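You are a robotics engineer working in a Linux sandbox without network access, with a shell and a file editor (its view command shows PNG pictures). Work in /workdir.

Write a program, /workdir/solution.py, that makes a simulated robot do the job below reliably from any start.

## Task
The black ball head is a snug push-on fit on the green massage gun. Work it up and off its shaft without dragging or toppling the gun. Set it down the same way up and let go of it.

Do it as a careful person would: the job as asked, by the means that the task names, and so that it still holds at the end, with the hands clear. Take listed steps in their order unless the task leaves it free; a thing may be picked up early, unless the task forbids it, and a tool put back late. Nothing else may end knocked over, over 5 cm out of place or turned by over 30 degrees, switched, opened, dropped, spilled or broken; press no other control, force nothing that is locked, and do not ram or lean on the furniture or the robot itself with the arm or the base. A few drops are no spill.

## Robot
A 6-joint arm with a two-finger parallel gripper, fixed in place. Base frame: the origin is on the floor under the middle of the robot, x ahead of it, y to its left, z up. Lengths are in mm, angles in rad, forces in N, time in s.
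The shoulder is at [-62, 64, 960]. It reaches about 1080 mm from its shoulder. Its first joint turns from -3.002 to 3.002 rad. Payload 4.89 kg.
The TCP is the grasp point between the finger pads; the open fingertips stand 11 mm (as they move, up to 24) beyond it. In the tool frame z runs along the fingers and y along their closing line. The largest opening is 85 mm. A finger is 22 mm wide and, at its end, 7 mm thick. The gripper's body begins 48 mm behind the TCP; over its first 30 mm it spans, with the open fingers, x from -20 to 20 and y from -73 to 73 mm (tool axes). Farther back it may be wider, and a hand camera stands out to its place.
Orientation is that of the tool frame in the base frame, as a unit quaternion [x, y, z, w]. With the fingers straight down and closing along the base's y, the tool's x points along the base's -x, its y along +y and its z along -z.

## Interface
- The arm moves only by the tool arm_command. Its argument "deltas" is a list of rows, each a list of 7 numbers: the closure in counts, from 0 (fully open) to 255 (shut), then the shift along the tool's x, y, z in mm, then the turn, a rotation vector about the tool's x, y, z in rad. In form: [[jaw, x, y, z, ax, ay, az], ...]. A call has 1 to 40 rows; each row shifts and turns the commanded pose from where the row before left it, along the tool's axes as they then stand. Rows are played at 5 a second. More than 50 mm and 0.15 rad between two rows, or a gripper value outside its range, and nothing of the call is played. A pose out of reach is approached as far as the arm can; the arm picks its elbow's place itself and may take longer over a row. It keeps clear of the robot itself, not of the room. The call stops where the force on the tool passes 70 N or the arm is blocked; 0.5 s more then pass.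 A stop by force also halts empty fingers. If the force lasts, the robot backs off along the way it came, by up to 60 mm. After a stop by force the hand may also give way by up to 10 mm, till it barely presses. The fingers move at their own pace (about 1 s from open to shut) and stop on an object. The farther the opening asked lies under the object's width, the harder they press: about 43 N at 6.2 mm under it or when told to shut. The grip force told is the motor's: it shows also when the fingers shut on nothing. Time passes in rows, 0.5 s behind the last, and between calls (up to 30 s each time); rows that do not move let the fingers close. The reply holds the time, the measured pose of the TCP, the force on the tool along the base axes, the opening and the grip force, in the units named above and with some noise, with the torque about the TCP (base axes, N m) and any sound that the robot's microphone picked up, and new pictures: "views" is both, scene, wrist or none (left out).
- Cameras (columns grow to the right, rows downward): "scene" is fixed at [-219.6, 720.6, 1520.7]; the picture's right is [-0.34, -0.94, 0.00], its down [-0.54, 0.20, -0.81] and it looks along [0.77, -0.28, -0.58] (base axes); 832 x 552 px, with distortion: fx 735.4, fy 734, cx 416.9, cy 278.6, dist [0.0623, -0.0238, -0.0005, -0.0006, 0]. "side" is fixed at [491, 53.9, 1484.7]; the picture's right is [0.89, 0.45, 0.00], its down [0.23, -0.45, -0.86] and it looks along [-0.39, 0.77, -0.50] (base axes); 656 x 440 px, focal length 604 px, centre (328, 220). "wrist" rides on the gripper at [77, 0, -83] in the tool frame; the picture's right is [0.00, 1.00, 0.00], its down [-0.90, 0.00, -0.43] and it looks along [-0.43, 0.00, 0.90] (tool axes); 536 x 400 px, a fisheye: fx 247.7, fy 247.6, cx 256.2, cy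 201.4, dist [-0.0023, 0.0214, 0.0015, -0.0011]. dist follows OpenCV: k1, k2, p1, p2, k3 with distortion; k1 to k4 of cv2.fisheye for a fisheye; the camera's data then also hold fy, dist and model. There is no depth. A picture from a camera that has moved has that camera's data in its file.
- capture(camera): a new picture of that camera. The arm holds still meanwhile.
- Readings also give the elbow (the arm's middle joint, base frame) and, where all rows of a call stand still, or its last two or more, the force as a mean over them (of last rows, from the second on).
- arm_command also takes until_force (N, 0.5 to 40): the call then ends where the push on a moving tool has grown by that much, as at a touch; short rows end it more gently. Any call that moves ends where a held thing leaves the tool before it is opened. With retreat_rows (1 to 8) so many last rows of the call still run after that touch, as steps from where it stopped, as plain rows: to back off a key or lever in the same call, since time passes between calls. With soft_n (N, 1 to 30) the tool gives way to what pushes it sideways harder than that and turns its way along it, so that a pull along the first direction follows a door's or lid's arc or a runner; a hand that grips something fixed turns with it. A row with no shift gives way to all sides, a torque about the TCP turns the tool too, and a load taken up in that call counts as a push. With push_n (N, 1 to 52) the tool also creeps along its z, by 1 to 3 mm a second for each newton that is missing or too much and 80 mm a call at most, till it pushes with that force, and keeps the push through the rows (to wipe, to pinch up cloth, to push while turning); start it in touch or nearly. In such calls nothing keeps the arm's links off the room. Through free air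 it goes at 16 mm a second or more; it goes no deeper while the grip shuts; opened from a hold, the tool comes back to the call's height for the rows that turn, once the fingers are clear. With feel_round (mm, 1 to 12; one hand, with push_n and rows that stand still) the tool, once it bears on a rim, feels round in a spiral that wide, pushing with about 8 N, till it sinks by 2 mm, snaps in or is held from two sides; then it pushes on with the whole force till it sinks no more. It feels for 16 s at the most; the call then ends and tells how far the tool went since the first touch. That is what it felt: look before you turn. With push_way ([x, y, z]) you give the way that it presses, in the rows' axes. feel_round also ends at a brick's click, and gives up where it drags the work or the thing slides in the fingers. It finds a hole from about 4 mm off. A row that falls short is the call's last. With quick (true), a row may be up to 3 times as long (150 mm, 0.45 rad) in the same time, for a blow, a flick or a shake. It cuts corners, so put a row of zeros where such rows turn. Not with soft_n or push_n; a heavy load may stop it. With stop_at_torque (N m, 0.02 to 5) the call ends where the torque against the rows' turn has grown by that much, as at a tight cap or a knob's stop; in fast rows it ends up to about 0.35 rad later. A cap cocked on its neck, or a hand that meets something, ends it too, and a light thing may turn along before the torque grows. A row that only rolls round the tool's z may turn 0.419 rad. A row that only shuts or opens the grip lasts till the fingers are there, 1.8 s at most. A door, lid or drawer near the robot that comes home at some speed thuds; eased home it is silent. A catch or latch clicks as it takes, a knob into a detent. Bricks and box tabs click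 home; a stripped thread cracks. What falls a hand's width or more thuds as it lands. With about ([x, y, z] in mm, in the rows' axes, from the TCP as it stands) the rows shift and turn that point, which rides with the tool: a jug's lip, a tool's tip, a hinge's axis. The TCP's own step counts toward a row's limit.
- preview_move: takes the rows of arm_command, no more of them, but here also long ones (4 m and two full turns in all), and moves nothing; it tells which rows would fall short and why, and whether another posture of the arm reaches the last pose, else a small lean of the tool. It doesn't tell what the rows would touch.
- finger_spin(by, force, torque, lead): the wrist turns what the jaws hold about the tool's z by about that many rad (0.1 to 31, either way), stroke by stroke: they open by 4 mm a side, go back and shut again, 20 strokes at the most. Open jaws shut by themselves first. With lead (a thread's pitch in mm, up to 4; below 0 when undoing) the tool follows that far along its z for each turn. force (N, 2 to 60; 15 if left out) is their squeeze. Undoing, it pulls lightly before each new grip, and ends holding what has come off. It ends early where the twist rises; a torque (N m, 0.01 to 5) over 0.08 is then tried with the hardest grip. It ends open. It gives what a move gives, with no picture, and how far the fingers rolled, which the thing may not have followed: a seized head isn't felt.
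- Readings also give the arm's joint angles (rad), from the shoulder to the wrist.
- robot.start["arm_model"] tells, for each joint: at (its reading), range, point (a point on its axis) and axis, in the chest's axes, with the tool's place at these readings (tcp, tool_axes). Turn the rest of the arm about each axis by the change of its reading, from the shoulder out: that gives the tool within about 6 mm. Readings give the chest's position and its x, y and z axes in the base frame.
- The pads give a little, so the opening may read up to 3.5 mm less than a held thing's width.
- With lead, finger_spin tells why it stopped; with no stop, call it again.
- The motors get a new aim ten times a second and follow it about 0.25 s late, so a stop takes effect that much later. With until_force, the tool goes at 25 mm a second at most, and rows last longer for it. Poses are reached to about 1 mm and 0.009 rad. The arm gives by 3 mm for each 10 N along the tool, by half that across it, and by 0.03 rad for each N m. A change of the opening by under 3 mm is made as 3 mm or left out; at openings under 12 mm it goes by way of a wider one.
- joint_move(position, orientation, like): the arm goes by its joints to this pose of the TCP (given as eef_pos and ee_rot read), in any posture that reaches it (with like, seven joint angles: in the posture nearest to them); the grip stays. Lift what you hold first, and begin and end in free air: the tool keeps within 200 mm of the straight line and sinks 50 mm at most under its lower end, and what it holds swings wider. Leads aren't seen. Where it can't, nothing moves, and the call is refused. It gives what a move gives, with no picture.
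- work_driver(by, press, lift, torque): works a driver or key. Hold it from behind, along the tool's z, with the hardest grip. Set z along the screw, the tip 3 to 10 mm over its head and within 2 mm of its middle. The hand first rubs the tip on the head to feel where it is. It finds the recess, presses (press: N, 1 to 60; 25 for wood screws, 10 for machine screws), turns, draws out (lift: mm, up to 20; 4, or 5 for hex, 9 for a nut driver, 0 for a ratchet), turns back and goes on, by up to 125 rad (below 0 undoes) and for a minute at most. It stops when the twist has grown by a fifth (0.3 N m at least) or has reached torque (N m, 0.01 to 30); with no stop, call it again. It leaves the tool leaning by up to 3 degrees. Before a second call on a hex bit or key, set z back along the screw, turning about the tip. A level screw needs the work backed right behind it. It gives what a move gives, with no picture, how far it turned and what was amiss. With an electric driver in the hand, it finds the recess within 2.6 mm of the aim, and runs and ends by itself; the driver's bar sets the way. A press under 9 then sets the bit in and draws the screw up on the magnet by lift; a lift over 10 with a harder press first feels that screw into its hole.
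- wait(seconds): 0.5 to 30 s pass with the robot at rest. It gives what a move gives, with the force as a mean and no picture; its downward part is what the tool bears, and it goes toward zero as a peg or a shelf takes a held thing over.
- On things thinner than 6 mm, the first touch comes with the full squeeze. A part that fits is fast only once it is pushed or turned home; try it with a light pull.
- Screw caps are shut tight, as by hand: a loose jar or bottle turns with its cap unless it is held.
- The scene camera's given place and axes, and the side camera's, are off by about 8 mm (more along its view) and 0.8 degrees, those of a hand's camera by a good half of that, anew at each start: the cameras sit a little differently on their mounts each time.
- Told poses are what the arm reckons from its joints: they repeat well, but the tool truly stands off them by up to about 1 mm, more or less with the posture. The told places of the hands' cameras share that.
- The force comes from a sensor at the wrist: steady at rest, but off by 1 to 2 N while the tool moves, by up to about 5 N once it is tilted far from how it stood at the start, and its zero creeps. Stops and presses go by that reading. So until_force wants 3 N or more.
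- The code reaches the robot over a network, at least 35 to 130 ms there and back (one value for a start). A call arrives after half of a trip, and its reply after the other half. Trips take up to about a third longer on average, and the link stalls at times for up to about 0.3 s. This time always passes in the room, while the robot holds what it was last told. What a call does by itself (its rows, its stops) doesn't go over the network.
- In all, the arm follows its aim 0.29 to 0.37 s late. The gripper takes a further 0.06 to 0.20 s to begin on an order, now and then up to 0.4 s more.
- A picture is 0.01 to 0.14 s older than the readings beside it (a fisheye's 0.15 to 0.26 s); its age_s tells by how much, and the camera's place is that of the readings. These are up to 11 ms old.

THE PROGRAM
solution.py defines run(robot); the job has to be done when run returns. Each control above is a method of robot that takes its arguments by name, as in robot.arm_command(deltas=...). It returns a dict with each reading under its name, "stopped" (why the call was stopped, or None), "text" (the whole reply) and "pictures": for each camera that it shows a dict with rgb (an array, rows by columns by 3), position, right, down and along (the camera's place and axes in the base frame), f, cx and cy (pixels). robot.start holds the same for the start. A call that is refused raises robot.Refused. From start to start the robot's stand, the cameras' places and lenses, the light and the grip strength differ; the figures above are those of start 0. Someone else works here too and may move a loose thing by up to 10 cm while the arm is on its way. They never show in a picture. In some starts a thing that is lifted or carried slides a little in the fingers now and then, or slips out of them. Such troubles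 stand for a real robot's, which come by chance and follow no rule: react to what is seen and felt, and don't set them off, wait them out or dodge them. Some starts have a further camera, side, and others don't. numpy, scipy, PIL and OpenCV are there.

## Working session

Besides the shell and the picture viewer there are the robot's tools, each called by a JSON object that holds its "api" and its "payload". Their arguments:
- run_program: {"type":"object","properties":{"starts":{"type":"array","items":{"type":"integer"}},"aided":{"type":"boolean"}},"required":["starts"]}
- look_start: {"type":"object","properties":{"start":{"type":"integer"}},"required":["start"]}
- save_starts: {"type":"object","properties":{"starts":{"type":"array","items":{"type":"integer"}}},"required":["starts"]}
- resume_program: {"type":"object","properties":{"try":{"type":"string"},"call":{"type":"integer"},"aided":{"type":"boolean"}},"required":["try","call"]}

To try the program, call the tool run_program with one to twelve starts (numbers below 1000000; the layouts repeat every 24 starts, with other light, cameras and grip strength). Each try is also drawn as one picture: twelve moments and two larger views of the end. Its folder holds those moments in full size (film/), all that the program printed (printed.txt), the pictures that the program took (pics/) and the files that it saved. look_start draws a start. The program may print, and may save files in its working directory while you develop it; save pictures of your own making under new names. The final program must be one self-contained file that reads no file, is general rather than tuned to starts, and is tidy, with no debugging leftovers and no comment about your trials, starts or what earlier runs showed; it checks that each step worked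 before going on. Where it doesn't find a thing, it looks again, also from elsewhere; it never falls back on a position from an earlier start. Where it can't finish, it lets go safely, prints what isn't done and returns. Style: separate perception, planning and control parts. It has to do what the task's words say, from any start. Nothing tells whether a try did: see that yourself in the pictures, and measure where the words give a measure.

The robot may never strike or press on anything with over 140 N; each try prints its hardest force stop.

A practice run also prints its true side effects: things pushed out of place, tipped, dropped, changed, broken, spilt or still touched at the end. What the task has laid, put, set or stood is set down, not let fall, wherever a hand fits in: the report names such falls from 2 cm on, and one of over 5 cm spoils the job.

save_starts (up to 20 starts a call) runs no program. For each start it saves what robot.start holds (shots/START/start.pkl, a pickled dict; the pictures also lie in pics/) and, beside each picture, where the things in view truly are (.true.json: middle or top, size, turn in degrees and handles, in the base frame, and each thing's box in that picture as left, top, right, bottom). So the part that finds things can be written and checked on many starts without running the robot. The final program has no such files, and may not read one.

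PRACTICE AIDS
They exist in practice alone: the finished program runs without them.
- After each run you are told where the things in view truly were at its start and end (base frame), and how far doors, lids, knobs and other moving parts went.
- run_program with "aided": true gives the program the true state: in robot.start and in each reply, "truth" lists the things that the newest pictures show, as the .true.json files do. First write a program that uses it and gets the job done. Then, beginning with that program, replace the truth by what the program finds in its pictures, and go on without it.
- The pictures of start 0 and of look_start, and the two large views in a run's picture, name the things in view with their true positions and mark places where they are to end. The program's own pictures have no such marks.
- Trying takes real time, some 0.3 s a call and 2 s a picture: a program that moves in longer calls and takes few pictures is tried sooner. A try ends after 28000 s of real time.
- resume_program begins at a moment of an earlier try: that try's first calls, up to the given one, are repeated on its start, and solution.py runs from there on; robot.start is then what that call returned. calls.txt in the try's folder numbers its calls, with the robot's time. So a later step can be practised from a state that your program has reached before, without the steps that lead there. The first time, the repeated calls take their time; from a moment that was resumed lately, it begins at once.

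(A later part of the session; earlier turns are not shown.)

{"api": "run_program", "payload": {"starts": [4816,7217,9618,12019,24020,48021,72022,96023,120000,240001,480002,720003]}}

```text
start 4816: the program ran to its end; ended at 134 s after 59 calls; force stops 0; side effects: none; picture: runs/018_start4816/film.png
truly, at the start (base frame, mm): massage gun piston middle [209.0, 796.0, 978.0], slid to -0.0 (shut 0.0, open 8.0); ball massage head middle [209.0, 796.0, 1009.0], turned -44.0 degrees; massage gun charger plug middle [517.0, 626.0, 975.0], turned -134.0 degrees
truly, at the end (base frame, mm): massage gun piston middle [208.0, 795.0, 978.0], slid to -0.0 (shut 0.0, open 8.0); ball massage head middle [383.0, 846.0, 887.0], turned -67.0 degrees; blackened candle bulb middle [533.0, 784.0, 978.0], turned -44.0 degrees; massage gun power switch middle [239.0, 853.0, 917.0], turned to -0.0 degrees (shut 0.0, open 36.0); candle bulb middle [591.0, 846.0, 1008.0], turned -44.0 degrees; right candle middle [533.0, 784.0, 925.0], turned to -0.0 degrees (shut -6.0, open 6.0); spare candle bulb middle [475.0, 943.0, 887.0], turned -44.0 degrees; window candle bridge power switch middle [541.0, 839.0, 902.0], turned to -0.0 degrees (shut 0.0, open 36.0); massage gun middle [232.0, 840.0, 915.0], turned 152.0 degrees; middle candle middle [591.0, 846.0, 940.0], turned to -0.0 degrees (shut -6.0, open 6.0); spare candle bulb middle [502.0, 972.0, 887.0], turned -44.0 degrees; spare bulb tray middle [488.0, 958.0, 867.0], turned -134.0 degrees; massage gun charger middle [396.0, 673.0, 868.0], turned -134.0 degrees; massage gun charger plug middle [517.0, 626.0, 975.0], turned -134.0 degrees; window candle bridge middle [583.0, 854.0, 875.0], turned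 -134.0 degrees; golf ball washer crank middle [347.0, 1073.0, 897.0], turned to 0.0 degrees (shut 0.0, open 360.0)
truly, parts that move: massage gun piston slides from 0 (shut) to 8 (open) mm: -0 at the start, -0 to 8 on the way, -0 at the end; massage gun power switch turns from 0 (shut) to 36 (open) degrees: -0 at the start, -0 to -0 on the way, -0 at the end; right candle turns from -6 (shut) to 6 (open) degrees: -0 at the start, -0 to -0 on the way, -0 at the end; golf ball washer crank turns from 0 (shut) to 360 (open) degrees: 0 at the start, 0 to 0 on the way, 0 at the end; window candle bridge power switch turns from 0 (shut) to 36 (open) degrees: -0 at the start, -0 to -0 on the way, -0 at the end; middle candle turns from -6 (shut) to 6 (open) degrees: -0 at the start, -0 to -0 on the way, -0 at the end
Done: the head is off the gun and stands upright on the counter.

start 7217: the program ran to its end; ended at 126 s after 56 calls; force stops 0; side effects: none; picture: runs/018_start7217/film.png
truly, at the start (base frame, mm): massage gun piston middle [280.0, 753.0, 978.0], slid to -0.0 (shut 0.0, open 8.0); ball massage head middle [280.0, 753.0, 1009.0], turned -47.0 degrees; massage gun charger plug middle [577.0, 564.0, 975.0], turned -137.0 degrees; massage gun charger middle [459.0, 619.0, 868.0], turned -137.0 degrees; massage gun charger cord middle [546.0, 560.0, 887.0]
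truly, at the end (base frame, mm): massage gun piston middle [279.0, 751.0, 978.0], slid to -0.0 (shut 0.0, open 8.0); blackened candle bulb middle [602.0, 721.0, 978.0], turned -47.0 degrees; ball massage head middle [471.0, 807.0, 887.0], turned -70.0 degrees; candle bulb middle [665.0, 779.0, 1008.0], turned -47.0 degrees; right candle middle [602.0, 721.0, 925.0], turned to -0.0 degrees (shut -6.0, open 6.0); massage gun power switch middle [314.0, 807.0, 917.0], turned to -0.0 degrees (shut 0.0, open 36.0); spare candle bulb middle [554.0, 884.0, 887.0], turned -47.0 degrees; window candle bridge power switch middle [614.0, 775.0, 902.0], turned to -0.0 degrees (shut 0.0, open 36.0); middle candle middle [665.0, 779.0, 940.0], turned to -0.0 degrees (shut -6.0, open 6.0); spare candle bulb middle [584.0, 911.0, 887.0], turned -47.0 degrees; spare bulb tray middle [569.0, 897.0, 867.0], turned -137.0 degrees; massage gun middle [305.0, 794.0, 915.0], turned 148.0 degrees; window candle bridge middle [656.0, 788.0, 875.0], turned -137.0 degrees; candle bulb middle [727.0, 837.0, 978.0], turned -47.0 degrees; massage gun charger middle [459.0, 619.0, 868.0], turned -137.0 degrees; golf ball washer crank middle [435.0, 1022.0, 897.0], turned to 0.0 degrees (shut 0.0, open 360.0)
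truly, parts that move: massage gun piston slides from 0 (shut) to 8 (open) mm: -0 at the start, -0 to 8 on the way, -0 at the end; massage gun power switch turns from 0 (shut) to 36 (open) degrees: -0 at the start, -0 to -0 on the way, -0 at the end; right candle turns from -6 (shut) to 6 (open) degrees: -0 at the start, -0 to -0 on the way, -0 at the end; golf ball washer crank turns from 0 (shut) to 360 (open) degrees: 0 at the start, 0 to 0 on the way, 0 at the end; window candle bridge power switch turns from 0 (shut) to 36 (open) degrees: -0 at the start, -0 to -0 on the way, -0 at the end; middle candle turns from -6 (shut) to 6 (open) degrees: -0 at the start, -0 to -0 on the way, -0 at the end
Done: the head is off the gun and stands upright on the counter.

start 9618: the program ran to its end; ended at 121 s after 55 calls; force stops 0; side effects: none; picture: runs/018_start9618/film.png
truly, at the start (base frame, mm): massage gun piston middle [168.0, 780.0, 978.0], slid to -0.0 (shut 0.0, open 8.0); ball massage head middle [168.0, 780.0, 1009.0], turned -42.0 degrees; massage gun middle [191.0, 825.0, 915.0], turned 153.0 degrees; massage gun power switch middle [199.0, 838.0, 917.0], turned to -0.0 degrees (shut 0.0, open 36.0); flat massage head middle [30.0, 865.0, 877.0], turned -42.0 degrees; massage gun charger middle [358.0, 661.0, 868.0], turned -132.0 degrees
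truly, at the end (base frame, mm): massage gun piston middle [167.0, 779.0, 978.0], slid to -0.0 (shut 0.0, open 8.0); ball massage head middle [342.0, 851.0, 887.0], turned -76.0 degrees; blackened candle bulb middle [492.0, 776.0, 978.0], turned -42.0 degrees; massage gun power switch middle [197.0, 838.0, 917.0], turned to -0.0 degrees (shut 0.0, open 36.0); candle bulb middle [549.0, 838.0, 1008.0], turned -42.0 degrees; right candle middle [492.0, 776.0, 925.0], turned to -0.0 degrees (shut -6.0, open 6.0); spare candle bulb middle [430.0, 933.0, 887.0], turned -42.0 degrees; window candle bridge power switch middle [499.0, 830.0, 902.0], turned to -0.0 degrees (shut 0.0, open 36.0); massage gun middle [190.0, 824.0, 915.0], turned 153.0 degrees; middle candle middle [549.0, 838.0, 940.0], turned to -0.0 degrees (shut -6.0, open 6.0); spare candle bulb middle [457.0, 963.0, 887.0], turned -42.0 degrees; spare bulb tray middle [444.0, 948.0, 867.0], turned -132.0 degrees; golf ball washer crank middle [299.0, 1060.0, 897.0], turned to 0.0 degrees (shut 0.0, open 360.0); massage gun charger middle [358.0, 661.0, 868.0], turned -132.0 degrees; window candle bridge middle [540.0, 847.0, 875.0], turned -132.0 degrees; candle bulb middle [606.0, 901.0, 978.0], turned -42.0 degrees
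truly, parts that move: massage gun piston slides from 0 (shut) to 8 (open) mm: -0 at the start, -0 to 8 on the way, -0 at the end; massage gun power switch turns from 0 (shut) to 36 (open) degrees: -0 at the start, -0 to -0 on the way, -0 at the end; right candle turns from -6 (shut) to 6 (open) degrees: -0 at the start, -0 to -0 on the way, -0 at the end; golf ball washer crank turns from 0 (shut) to 360 (open) degrees: 0 at the start, 0 to 0 on the way, 0 at the end; window candle bridge power switch turns from 0 (shut) to 36 (open) degrees: -0 at the start, -0 to -0 on the way, -0 at the end; middle candle turns from -6 (shut) to 6 (open) degrees: -0 at the start, -0 to -0 on the way, -0 at the end
Done: the head is off the gun and stands upright on the counter.

start 12019: the program ran to its end; ended at 146 s after 65 calls; force stops 0; side effects: none; picture: runs/018_start12019/film.png
truly, at the start (base frame, mm): massage gun piston middle [189.0, 778.0, 978.0], slid to -0.0 (shut 0.0, open 8.0); ball massage head middle [189.0, 778.0, 1009.0], turned -39.0 degrees
truly, at the end (base frame, mm): massage gun piston middle [188.0, 775.0, 978.0], slid to -0.0 (shut 0.0, open 8.0); ball massage head middle [356.0, 847.0, 887.0], turned -62.0 degrees; blackened candle bulb middle [512.0, 792.0, 978.0], turned -39.0 degrees; massage gun power switch middle [214.0, 836.0, 917.0], turned to -0.0 degrees (shut 0.0, open 36.0); candle bulb middle [566.0, 858.0, 1008.0], turned -39.0 degrees; right candle middle [512.0, 792.0, 925.0], turned to -0.0 degrees (shut -6.0, open 6.0); spare candle bulb middle [442.0, 946.0, 887.0], turned -39.0 degrees; window candle bridge power switch middle [516.0, 847.0, 902.0], turned to -0.0 degrees (shut 0.0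, open 36.0); massage gun middle [208.0, 822.0, 915.0], turned 157.0 degrees; middle candle middle [566.0, 858.0, 940.0], turned to -0.0 degrees (shut -6.0, open 6.0); spare candle bulb middle [467.0, 977.0, 887.0], turned -39.0 degrees; spare bulb tray middle [455.0, 961.0, 867.0], turned -129.0 degrees; massage gun charger middle [385.0, 670.0, 868.0], turned -129.0 degrees; massage gun charger plug middle [510.0, 633.0, 975.0], turned -129.0 degrees; window candle bridge middle [557.0, 865.0, 875.0], turned -129.0 degrees; golf ball washer crank middle [305.0, 1065.0, 897.0], turned to 0.0 degrees (shut 0.0, open 360.0)
truly, parts that move: massage gun piston slides from 0 (shut) to 8 (open) mm: -0 at the start, -0 to 8 on the way, -0 at the end; massage gun power switch turns from 0 (shut) to 36 (open) degrees: -0 at the start, -0 to -0 on the way, -0 at the end; right candle turns from -6 (shut) to 6 (open) degrees: -0 at the start, -0 to -0 on the way, -0 at the end; golf ball washer crank turns from 0 (shut) to 360 (open) degrees: 0 at the start, 0 to 0 on the way, 0 at the end; window candle bridge power switch turns from 0 (shut) to 36 (open) degrees: -0 at the start, -0 to -0 on the way, -0 at the end; middle candle turns from -6 (shut) to 6 (open) degrees: -0 at the start, -0 to -0 on the way, -0 at the end
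Done: the head is off the gun and stands upright on the counter.

start 24020: the program ran to its end; ended at 134 s after 58 calls; force stops 0; side effects: none; picture: runs/018_start24020/film.png
truly, at the start (base frame, mm): massage gun piston middle [243.0, 760.0, 978.0], slid to -0.0 (shut 0.0, open 8.0); massage gun charger plug middle [541.0, 571.0, 975.0], turned -137.0 degrees; massage gun charger cord middle [509.0, 567.0, 887.0]
truly, at the end (base frame, mm): massage gun piston middle [243.0, 760.0, 978.0], slid to -0.0 (shut 0.0, open 8.0); ball massage head middle [428.0, 806.0, 887.0], turned -82.0 degrees; blackened candle bulb middle [566.0, 729.0, 978.0], turned -47.0 degrees; candle bulb middle [628.0, 786.0, 1008.0], turned -47.0 degrees; massage gun power switch middle [279.0, 815.0, 917.0], turned to -0.0 degrees (shut 0.0, open 36.0); right candle middle [566.0, 729.0, 925.0], turned to -0.0 degrees (shut -6.0, open 6.0); spare candle bulb middle [518.0, 891.0, 887.0], turned -47.0 degrees; window candle bridge power switch middle [577.0, 783.0, 902.0], turned to -0.0 degrees (shut 0.0, open 36.0); middle candle middle [628.0, 786.0, 940.0], turned to -0.0 degrees (shut -6.0, open 6.0); massage gun middle [270.0, 802.0, 915.0], turned 148.0 degrees; spare candle bulb middle [547.0, 918.0, 887.0], turned -47.0 degrees; spare bulb tray middle [532.0, 905.0, 867.0], turned -137.0 degrees; massage gun charger middle [422.0, 626.0, 868.0], turned -137.0 degrees; window candle bridge middle [620.0, 795.0, 875.0], turned -137.0 degrees; massage gun charger plug middle [541.0, 571.0, 975.0], turned -137.0 degrees; candle bulb middle [690.0, 844.0, 978.0], turned -47.0 degrees
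truly, parts that move: massage gun piston slides from 0 (shut) to 8 (open) mm: -0 at the start, -0 to 8 on the way, -0 at the end; massage gun power switch turns from 0 (shut) to 36 (open) degrees: -0 at the start, -0 to -0 on the way, -0 at the end; right candle turns from -6 (shut) to 6 (open) degrees: -0 at the start, -0 to -0 on the way, -0 at the end; golf ball washer crank turns from 0 (shut) to 360 (open) degrees: 0 at the start, 0 to 0 on the way, 0 at the end; window candle bridge power switch turns from 0 (shut) to 36 (open) degrees: -0 at the start, -0 to -0 on the way, -0 at the end; middle candle turns from -6 (shut) to 6 (open) degrees: -0 at the start, -0 to -0 on the way, -0 at the end
Done: the head is off the gun and stands upright on the counter.

start 48021: the program ran to its end; ended at 137 s after 62 calls; force stops 0; side effects: none; picture: runs/018_start48021/film.png
truly, at the start (base frame, mm): massage gun piston middle [284.0, 718.0, 978.0], slid to -0.0 (shut 0.0, open 8.0); ball massage head middle [284.0, 718.0, 1009.0], turned -48.0 degrees; massage gun charger plug middle [578.0, 524.0, 975.0], turned -138.0 degrees; massage gun charger middle [460.0, 580.0, 868.0], turned -138.0 degrees
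truly, at the end (base frame, mm): massage gun piston middle [283.0, 717.0, 978.0], slid to -0.0 (shut 0.0, open 8.0); ball massage head middle [474.0, 771.0, 887.0], turned -71.0 degrees; blackened candle bulb middle [605.0, 681.0, 978.0], turned -48.0 degrees; candle bulb middle [669.0, 737.0, 1008.0], turned -48.0 degrees; massage gun power switch middle [319.0, 772.0, 917.0], turned to -0.0 degrees (shut 0.0, open 36.0); right candle middle [605.0, 681.0, 925.0], turned to -0.0 degrees (shut -6.0, open 6.0); spare candle bulb middle [560.0, 844.0, 887.0], turned -48.0 degrees; window candle bridge power switch middle [618.0, 734.0, 902.0], turned to -0.0 degrees (shut 0.0, open 36.0); middle candle middle [669.0, 737.0, 940.0], turned to -0.0 degrees (shut -6.0, open 6.0); spare candle bulb middle [590.0, 871.0, 887.0], turned -48.0 degrees; massage gun middle [311.0, 759.0, 915.0], turned 147.0 degrees; spare bulb tray middle [575.0, 857.0, 867.0], turned -138.0 degrees; window candle bridge middle [661.0, 746.0, 875.0], turned -138.0 degrees; golf ball washer crank middle [443.0, 984.0, 897.0], turned to 0.0 degrees (shut 0.0, open 360.0); candle bulb middle [732.0, 794.0, 978.0], turned -48.0 degrees; massage gun charger middle [460.0, 580.0, 868.0], turned -138.0 degrees
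truly, parts that move: massage gun piston slides from 0 (shut) to 8 (open) mm: -0 at the start, -0 to 8 on the way, -0 at the end; massage gun power switch turns from 0 (shut) to 36 (open) degrees: -0 at the start, -0 to -0 on the way, -0 at the end; right candle turns from -6 (shut) to 6 (open) degrees: -0 at the start, -0 to -0 on the way, -0 at the end; golf ball washer crank turns from 0 (shut) to 360 (open) degrees: 0 at the start, 0 to 0 on the way, 0 at the end; window candle bridge power switch turns from 0 (shut) to 36 (open) degrees: -0 at the start, -0 to -0 on the way, -0 at the end; middle candle turns from -6 (shut) to 6 (open) degrees: -0 at the start, -0 to -0 on the way, -0 at the end
Done: the head is off the gun and stands upright on the counter.

start 72022: the program ran to its end; ended at 115 s after 54 calls; force stops 0; side effects: none; picture: runs/018_start72022/film.png
truly, at the start (base frame, mm): massage gun piston middle [464.0, 631.0, 978.0], slid to -0.0 (shut 0.0, open 8.0); ball massage head middle [464.0, 631.0, 1009.0], turned -6.0 degrees
truly, at the end (base frame, mm): massage gun piston middle [464.0, 630.0, 978.0], slid to -0.0 (shut 0.0, open 8.0); ball massage head middle [583.0, 582.0, 887.0], turned -41.0 degrees; massage gun middle [457.0, 680.0, 915.0], turned -171.0 degrees; massage gun power switch middle [454.0, 696.0, 917.0], turned to -0.0 degrees (shut 0.0, open 36.0); massage gun charger middle [687.0, 647.0, 868.0], turned -96.0 degrees; massage gun charger plug middle [813.0, 684.0, 975.0], turned -96.0 degrees; massage gun charger cord middle [791.0, 660.0, 887.0]; blackened candle bulb middle [728.0, 819.0, 978.0], turned -6.0 degrees; right candle middle [728.0, 819.0, 925.0], turned to -0.0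 degrees (shut -6.0, open 6.0); flat massage head middle [302.0, 618.0, 877.0], turned -6.0 degrees; window candle bridge power switch middle [701.0, 867.0, 902.0], turned to -0.0 degrees (shut 0.0, open 36.0); candle bulb middle [737.0, 903.0, 1008.0], turned -6.0 degrees; spare candle bulb middle [585.0, 910.0, 887.0], turned -6.0 degrees; middle candle middle [737.0, 903.0, 940.0], turned to -0.0 degrees (shut -6.0, open 6.0); bullet massage head middle [244.0, 645.0, 884.0], turned -6.0 degrees; window candle bridge middle [725.0, 904.0, 875.0], turned -96.0 degrees
truly, parts that move: massage gun piston slides from 0 (shut) to 8 (open) mm: -0 at the start, -0 to 8 on the way, -0 at the end; massage gun power switch turns from 0 (shut) to 36 (open) degrees: -0 at the start, -0 to -0 on the way, -0 at the end; right candle turns from -6 (shut) to 6 (open) degrees: -0 at the start, -0 to -0 on the way, -0 at the end; golf ball washer crank turns from 0 (shut) to 360 (open) degrees: 0 at the start, 0 to 0 on the way, 0 at the end; window candle bridge power switch turns from 0 (shut) to 36 (open) degrees: -0 at the start, -0 to -0 on the way, -0 at the end; middle candle turns from -6 (shut) to 6 (open) degrees: -0 at the start, -0 to -0 on the way, -0 at the end
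Done: the head is off the gun and stands upright on the counter.

start 96023: the program ran to its end; ended at 142 s after 61 calls; force stops 0; side effects: none; picture: runs/018_start96023/film.png
truly, at the start (base frame, mm): massage gun piston middle [245.0, 757.0, 978.0], slid to -0.0 (shut 0.0, open 8.0); massage gun charger plug middle [554.0, 589.0, 975.0], turned -133.0 degrees; massage gun charger middle [432.0, 635.0, 868.0], turned -133.0 degrees; massage gun charger cord middle [524.0, 583.0, 887.0]; ball massage head middle [245.0, 757.0, 1009.0], turned -43.0 degrees
truly, at the end (base frame, mm): massage gun piston middle [243.0, 756.0, 978.0], slid to -0.0 (shut 0.0, open 8.0); ball massage head middle [428.0, 828.0, 887.0], turned -67.0 degrees; blackened candle bulb middle [568.0, 748.0, 978.0], turned -43.0 degrees; candle bulb middle [627.0, 810.0, 1008.0], turned -43.0 degrees; massage gun power switch middle [274.0, 814.0, 917.0], turned to -0.0 degrees (shut 0.0, open 36.0); right candle middle [568.0, 748.0, 925.0], turned to -0.0 degrees (shut -6.0, open 6.0); spare candle bulb middle [509.0, 906.0, 887.0], turned -43.0 degrees; window candle bridge power switch middle [576.0, 802.0, 902.0], turned to -0.0 degrees (shut 0.0, open 36.0); middle candle middle [627.0, 810.0, 940.0], turned to -0.0 degrees (shut -6.0, open 6.0); spare candle bulb middle [536.0, 936.0, 887.0], turned -43.0 degrees; spare bulb tray middle [523.0, 921.0, 867.0], turned -133.0 degrees; massage gun middle [267.0, 800.0, 915.0], turned 152.0 degrees; golf ball washer crank middle [381.0, 1035.0, 897.0], turned to 0.0 degrees (shut 0.0, open 360.0); window candle bridge middle [618.0, 818.0, 875.0], turned -133.0 degrees; candle bulb middle [685.0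, 871.0, 978.0], turned -43.0 degrees; massage gun charger middle [432.0, 635.0, 868.0], turned -133.0 degrees
truly, parts that move: massage gun piston slides from 0 (shut) to 8 (open) mm: -0 at the start, -0 to 8 on the way, -0 at the end; massage gun power switch turns from 0 (shut) to 36 (open) degrees: -0 at the start, -0 to -0 on the way, -0 at the end; right candle turns from -6 (shut) to 6 (open) degrees: -0 at the start, -0 to -0 on the way, -0 at the end; golf ball washer crank turns from 0 (shut) to 360 (open) degrees: 0 at the start, 0 to 0 on the way, 0 at the end; window candle bridge power switch turns from 0 (shut) to 36 (open) degrees: -0 at the start, -0 to -0 on the way, -0 at the end; middle candle turns from -6 (shut) to 6 (open) degrees: -0 at the start, -0 to -0 on the way, -0 at the end
Done: the head is off the gun and stands upright on the counter.

start 120000: the program ran to its end; ended at 138 s after 61 calls; force stops 0; side effects: none; picture: runs/018_start120000/film.png
truly, at the start (base frame, mm): massage gun piston middle [363.0, 688.0, 978.0], slid to -0.0 (shut 0.0, open 8.0); ball massage head middle [363.0, 688.0, 1009.0], turned -52.0 degrees
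truly, at the end (base frame, mm): massage gun piston middle [362.0, 686.0, 978.0], slid to -0.0 (shut 0.0, open 8.0); ball massage head middle [556.0, 727.0, 887.0], turned -75.0 degrees; blackened candle bulb middle [682.0, 630.0, 978.0], turned -52.0 degrees; candle bulb middle [749.0, 683.0, 1008.0], turned -52.0 degrees; right candle middle [682.0, 630.0, 925.0], turned to -0.0 degrees (shut -6.0, open 6.0); massage gun power switch middle [401.0, 740.0, 917.0], turned to -0.0 degrees (shut 0.0, open 36.0); spare candle bulb middle [647.0, 796.0, 887.0], turned -52.0 degrees; window candle bridge power switch middle [697.0, 683.0, 902.0], turned to -0.0 degrees (shut 0.0, open 36.0); middle candle middle [749.0, 683.0, 940.0], turned to -0.0 degrees (shut -6.0, open 6.0); spare candle bulb middle [678.0, 821.0, 887.0], turned -52.0 degrees; spare bulb tray middle [663.0, 808.0, 867.0], turned -142.0 degrees; massage gun middle [391.0, 727.0, 915.0], turned 144.0 degrees; window candle bridge middle [741.0, 692.0, 875.0], turned -142.0 degrees; candle bulb middle [815.0, 735.0, 978.0], turned -52.0 degrees; golf ball washer crank middle [539.0, 943.0, 897.0], turned to 0.0 degrees (shut 0.0, open 360.0); massage gun charger middle [531.0, 539.0, 868.0], turned -142.0 degrees
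truly, parts that move: massage gun piston slides from 0 (shut) to 8 (open) mm: -0 at the start, -0 to 8 on the way, -0 at the end; massage gun power switch turns from 0 (shut) to 36 (open) degrees: -0 at the start, -0 to -0 on the way, -0 at the end; right candle turns from -6 (shut) to 6 (open) degrees: -0 at the start, -0 to -0 on the way, -0 at the end; golf ball washer crank turns from 0 (shut) to 360 (open) degrees: 0 at the start, 0 to 0 on the way, 0 at the end; window candle bridge power switch turns from 0 (shut) to 36 (open) degrees: -0 at the start, -0 to -0 on the way, -0 at the end; middle candle turns from -6 (shut) to 6 (open) degrees: -0 at the start, -0 to -0 on the way, -0 at the end
Done: the head is off the gun and stands upright on the counter.

start 240001: the program ran to its end; ended at 125 s after 56 calls; force stops 0; side effects: none; picture: runs/018_start240001/film.png
truly, at the start (base frame, mm): massage gun piston middle [277.0, 797.0, 978.0], slid to -0.0 (shut 0.0, open 8.0); massage gun charger plug middle [571.0, 604.0, 975.0], turned -138.0 degrees; massage gun charger cord middle [540.0, 600.0, 887.0]; massage gun charger middle [453.0, 660.0, 868.0], turned -138.0 degrees; ball massage head middle [277.0, 797.0, 1009.0], turned -48.0 degrees
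truly, at the end (base frame, mm): massage gun piston middle [276.0, 796.0, 978.0], slid to -0.0 (shut 0.0, open 8.0); ball massage head middle [293.0, 714.0, 887.0], turned -25.0 degrees; massage gun middle [303.0, 839.0, 915.0], turned 147.0 degrees; massage gun power switch middle [311.0, 852.0, 917.0], turned to -0.0 degrees (shut 0.0, open 36.0); massage gun charger middle [453.0, 660.0, 868.0], turned -138.0 degrees; flat massage head middle [147.0, 896.0, 877.0], turned -48.0 degrees; massage gun charger plug middle [571.0, 604.0, 975.0], turned -138.0 degrees; blackened candle bulb middle [598.0, 761.0, 978.0], turned -48.0 degrees; massage gun charger cord middle [540.0, 600.0, 887.0]; right candle middle [598.0, 761.0, 925.0], turned to -0.0 degrees (shut -6.0, open 6.0); bullet massage head middle [122.0, 954.0, 884.0], turned -48.0 degrees; window candle bridge power switch middle [610.0, 815.0, 902.0], turned to -0.0 degrees (shut 0.0, open 36.0); spare candle bulb middle [552.0, 924.0, 887.0], turned -48.0 degrees; dead battery tub middle [219.0, 1041.0, 887.0], turned -138.0 degrees; candle bulb middle [661.0, 818.0, 1008.0], turned -48.0 degrees; middle candle middle [661.0, 818.0, 940.0], turned to -0.0 degrees (shut -6.0, open 6.0)
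truly, parts that move: massage gun piston slides from 0 (shut) to 8 (open) mm: -0 at the start, -0 to 8 on the way, -0 at the end; massage gun power switch turns from 0 (shut) to 36 (open) degrees: -0 at the start, -0 to -0 on the way, -0 at the end; right candle turns from -6 (shut) to 6 (open) degrees: -0 at the start, -0 to -0 on the way, -0 at the end; golf ball washer crank turns from 0 (shut) to 360 (open) degrees: 0 at the start, 0 to 0 on the way, 0 at the end; window candle bridge power switch turns from 0 (shut) to 36 (open) degrees: -0 at the start, -0 to -0 on the way, -0 at the end; middle candle turns from -6 (shut) to 6 (open) degrees: -0 at the start, -0 to -0 on the way, -0 at the end
Done: the head is off the gun and stands upright on the counter.

start 480002: the program ran to its end; ended at 140 s after 58 calls; force stops 0; side effects: none; picture: runs/018_start480002/film.png
truly, at the start (base frame, mm): massage gun piston middle [255.0, 752.0, 978.0], slid to -0.0 (shut 0.0, open 8.0)
truly, at the end (base frame, mm): massage gun piston middle [255.0, 751.0, 978.0], slid to -0.0 (shut 0.0, open 8.0); ball massage head middle [337.0, 735.0, 887.0], turned 87.0 degrees; massage gun middle [236.0, 798.0, 915.0], turned -159.0 degrees; massage gun power switch middle [231.0, 813.0, 917.0], turned to -0.0 degrees (shut 0.0, open 36.0); massage gun charger middle [468.0, 819.0, 868.0], turned -83.0 degrees; massage gun charger plug middle [582.0, 883.0, 975.0], turned -83.0 degrees; flat massage head middle [100.0, 703.0, 877.0], turned 7.0 degrees; blackened candle bulb middle [469.0, 995.0, 978.0], turned 7.0 degrees; massage gun charger cord middle [567.0, 855.0, 887.0]; right candle middle [469.0, 995.0, 925.0], turned to -0.0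 degrees (shut -6.0, open 6.0); bullet massage head middle [38.0, 715.0, 884.0], turned 7.0 degrees; window candle bridge power switch middle [432.0, 1036.0, 902.0], turned to -0.0 degrees (shut 0.0, open 36.0); spare candle bulb middle [309.0, 1051.0, 887.0], turned 7.0 degrees; candle bulb middle [458.0, 1079.0, 1008.0], turned 7.0 degrees; dead battery tub middle [22.0, 844.0, 887.0], turned -83.0 degrees; middle candle middle [458.0, 1079.0, 940.0], turned to -0.0 degrees (shut -6.0, open 6.0)
truly, parts that move: massage gun piston slides from 0 (shut) to 8 (open) mm: -0 at the start, -0 to 8 on the way, -0 at the end; massage gun power switch turns from 0 (shut) to 36 (open) degrees: -0 at the start, -0 to -0 on the way, -0 at the end; right candle turns from -6 (shut) to 6 (open) degrees: -0 at the start, -0 to -0 on the way, -0 at the end; golf ball washer crank turns from 0 (shut) to 360 (open) degrees: 0 at the start, 0 to 0 on the way, 0 at the end; window candle bridge power switch turns from 0 (shut) to 36 (open) degrees: -0 at the start, -0 to -0 on the way, -0 at the end; middle candle turns from -6 (shut) to 6 (open) degrees: -0 at the start, -0 to -0 on the way, -0 at the end
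Done: the head is off the gun and stands upright on the counter.

start 720003: the program ran to its end; ended at 129 s after 57 calls; force stops 0; side effects: none; picture: runs/018_start720003/film.png
truly, at the start (base frame, mm): massage gun piston middle [182.0, 738.0, 978.0], slid to -0.0 (shut 0.0, open 8.0)
truly, at the end (base frame, mm): massage gun piston middle [182.0, 737.0, 978.0], slid to -0.0 (shut 0.0, open 8.0); ball massage head middle [357.0, 817.0, 887.0], turned -62.0 degrees; blackened candle bulb middle [505.0, 754.0, 978.0], turned -39.0 degrees; candle bulb middle [558.0, 821.0, 1008.0], turned -39.0 degrees; massage gun power switch middle [208.0, 798.0, 917.0], turned to -0.0 degrees (shut 0.0, open 36.0); right candle middle [505.0, 754.0, 925.0], turned to -0.0 degrees (shut -6.0, open 6.0); spare candle bulb middle [433.0, 908.0, 887.0], turned -39.0 degrees; window candle bridge power switch middle [508.0, 810.0, 902.0], turned to -0.0 degrees (shut 0.0, open 36.0); middle candle middle [558.0, 821.0, 940.0], turned to -0.0 degrees (shut -6.0, open 6.0); massage gun middle [202.0, 784.0, 915.0], turned 157.0 degrees; spare candle bulb middle [458.0, 939.0, 887.0], turned -39.0 degrees; spare bulb tray middle [445.0, 924.0, 867.0], turned -129.0 degrees; massage gun charger middle [378.0, 631.0, 868.0], turned -129.0 degrees; window candle bridge middle [549.0, 828.0, 875.0], turned -129.0 degrees; golf ball washer crank middle [295.0, 1026.0, 897.0], turned to 0.0 degrees (shut 0.0, open 360.0); candle bulb middle [611.0, 887.0, 978.0], turned -39.0 degrees
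truly, parts that move: massage gun piston slides from 0 (shut) to 8 (open) mm: -0 at the start, -0 to 8 on the way, -0 at the end; massage gun power switch turns from 0 (shut) to 36 (open) degrees: -0 at the start, -0 to -0 on the way, -0 at the end; right candle turns from -6 (shut) to 6 (open) degrees: -0 at the start, -0 to -0 on the way, -0 at the end; golf ball washer crank turns from 0 (shut) to 360 (open) degrees: 0 at the start, 0 to 0 on the way, 0 at the end; window candle bridge power switch turns from 0 (shut) to 36 (open) degrees: -0 at the start, -0 to -0 on the way, -0 at the end; middle candle turns from -6 (shut) to 6 (open) degrees: -0 at the start, -0 to -0 on the way, -0 at the end
Done: the head is off the gun and stands upright on the counter.
```

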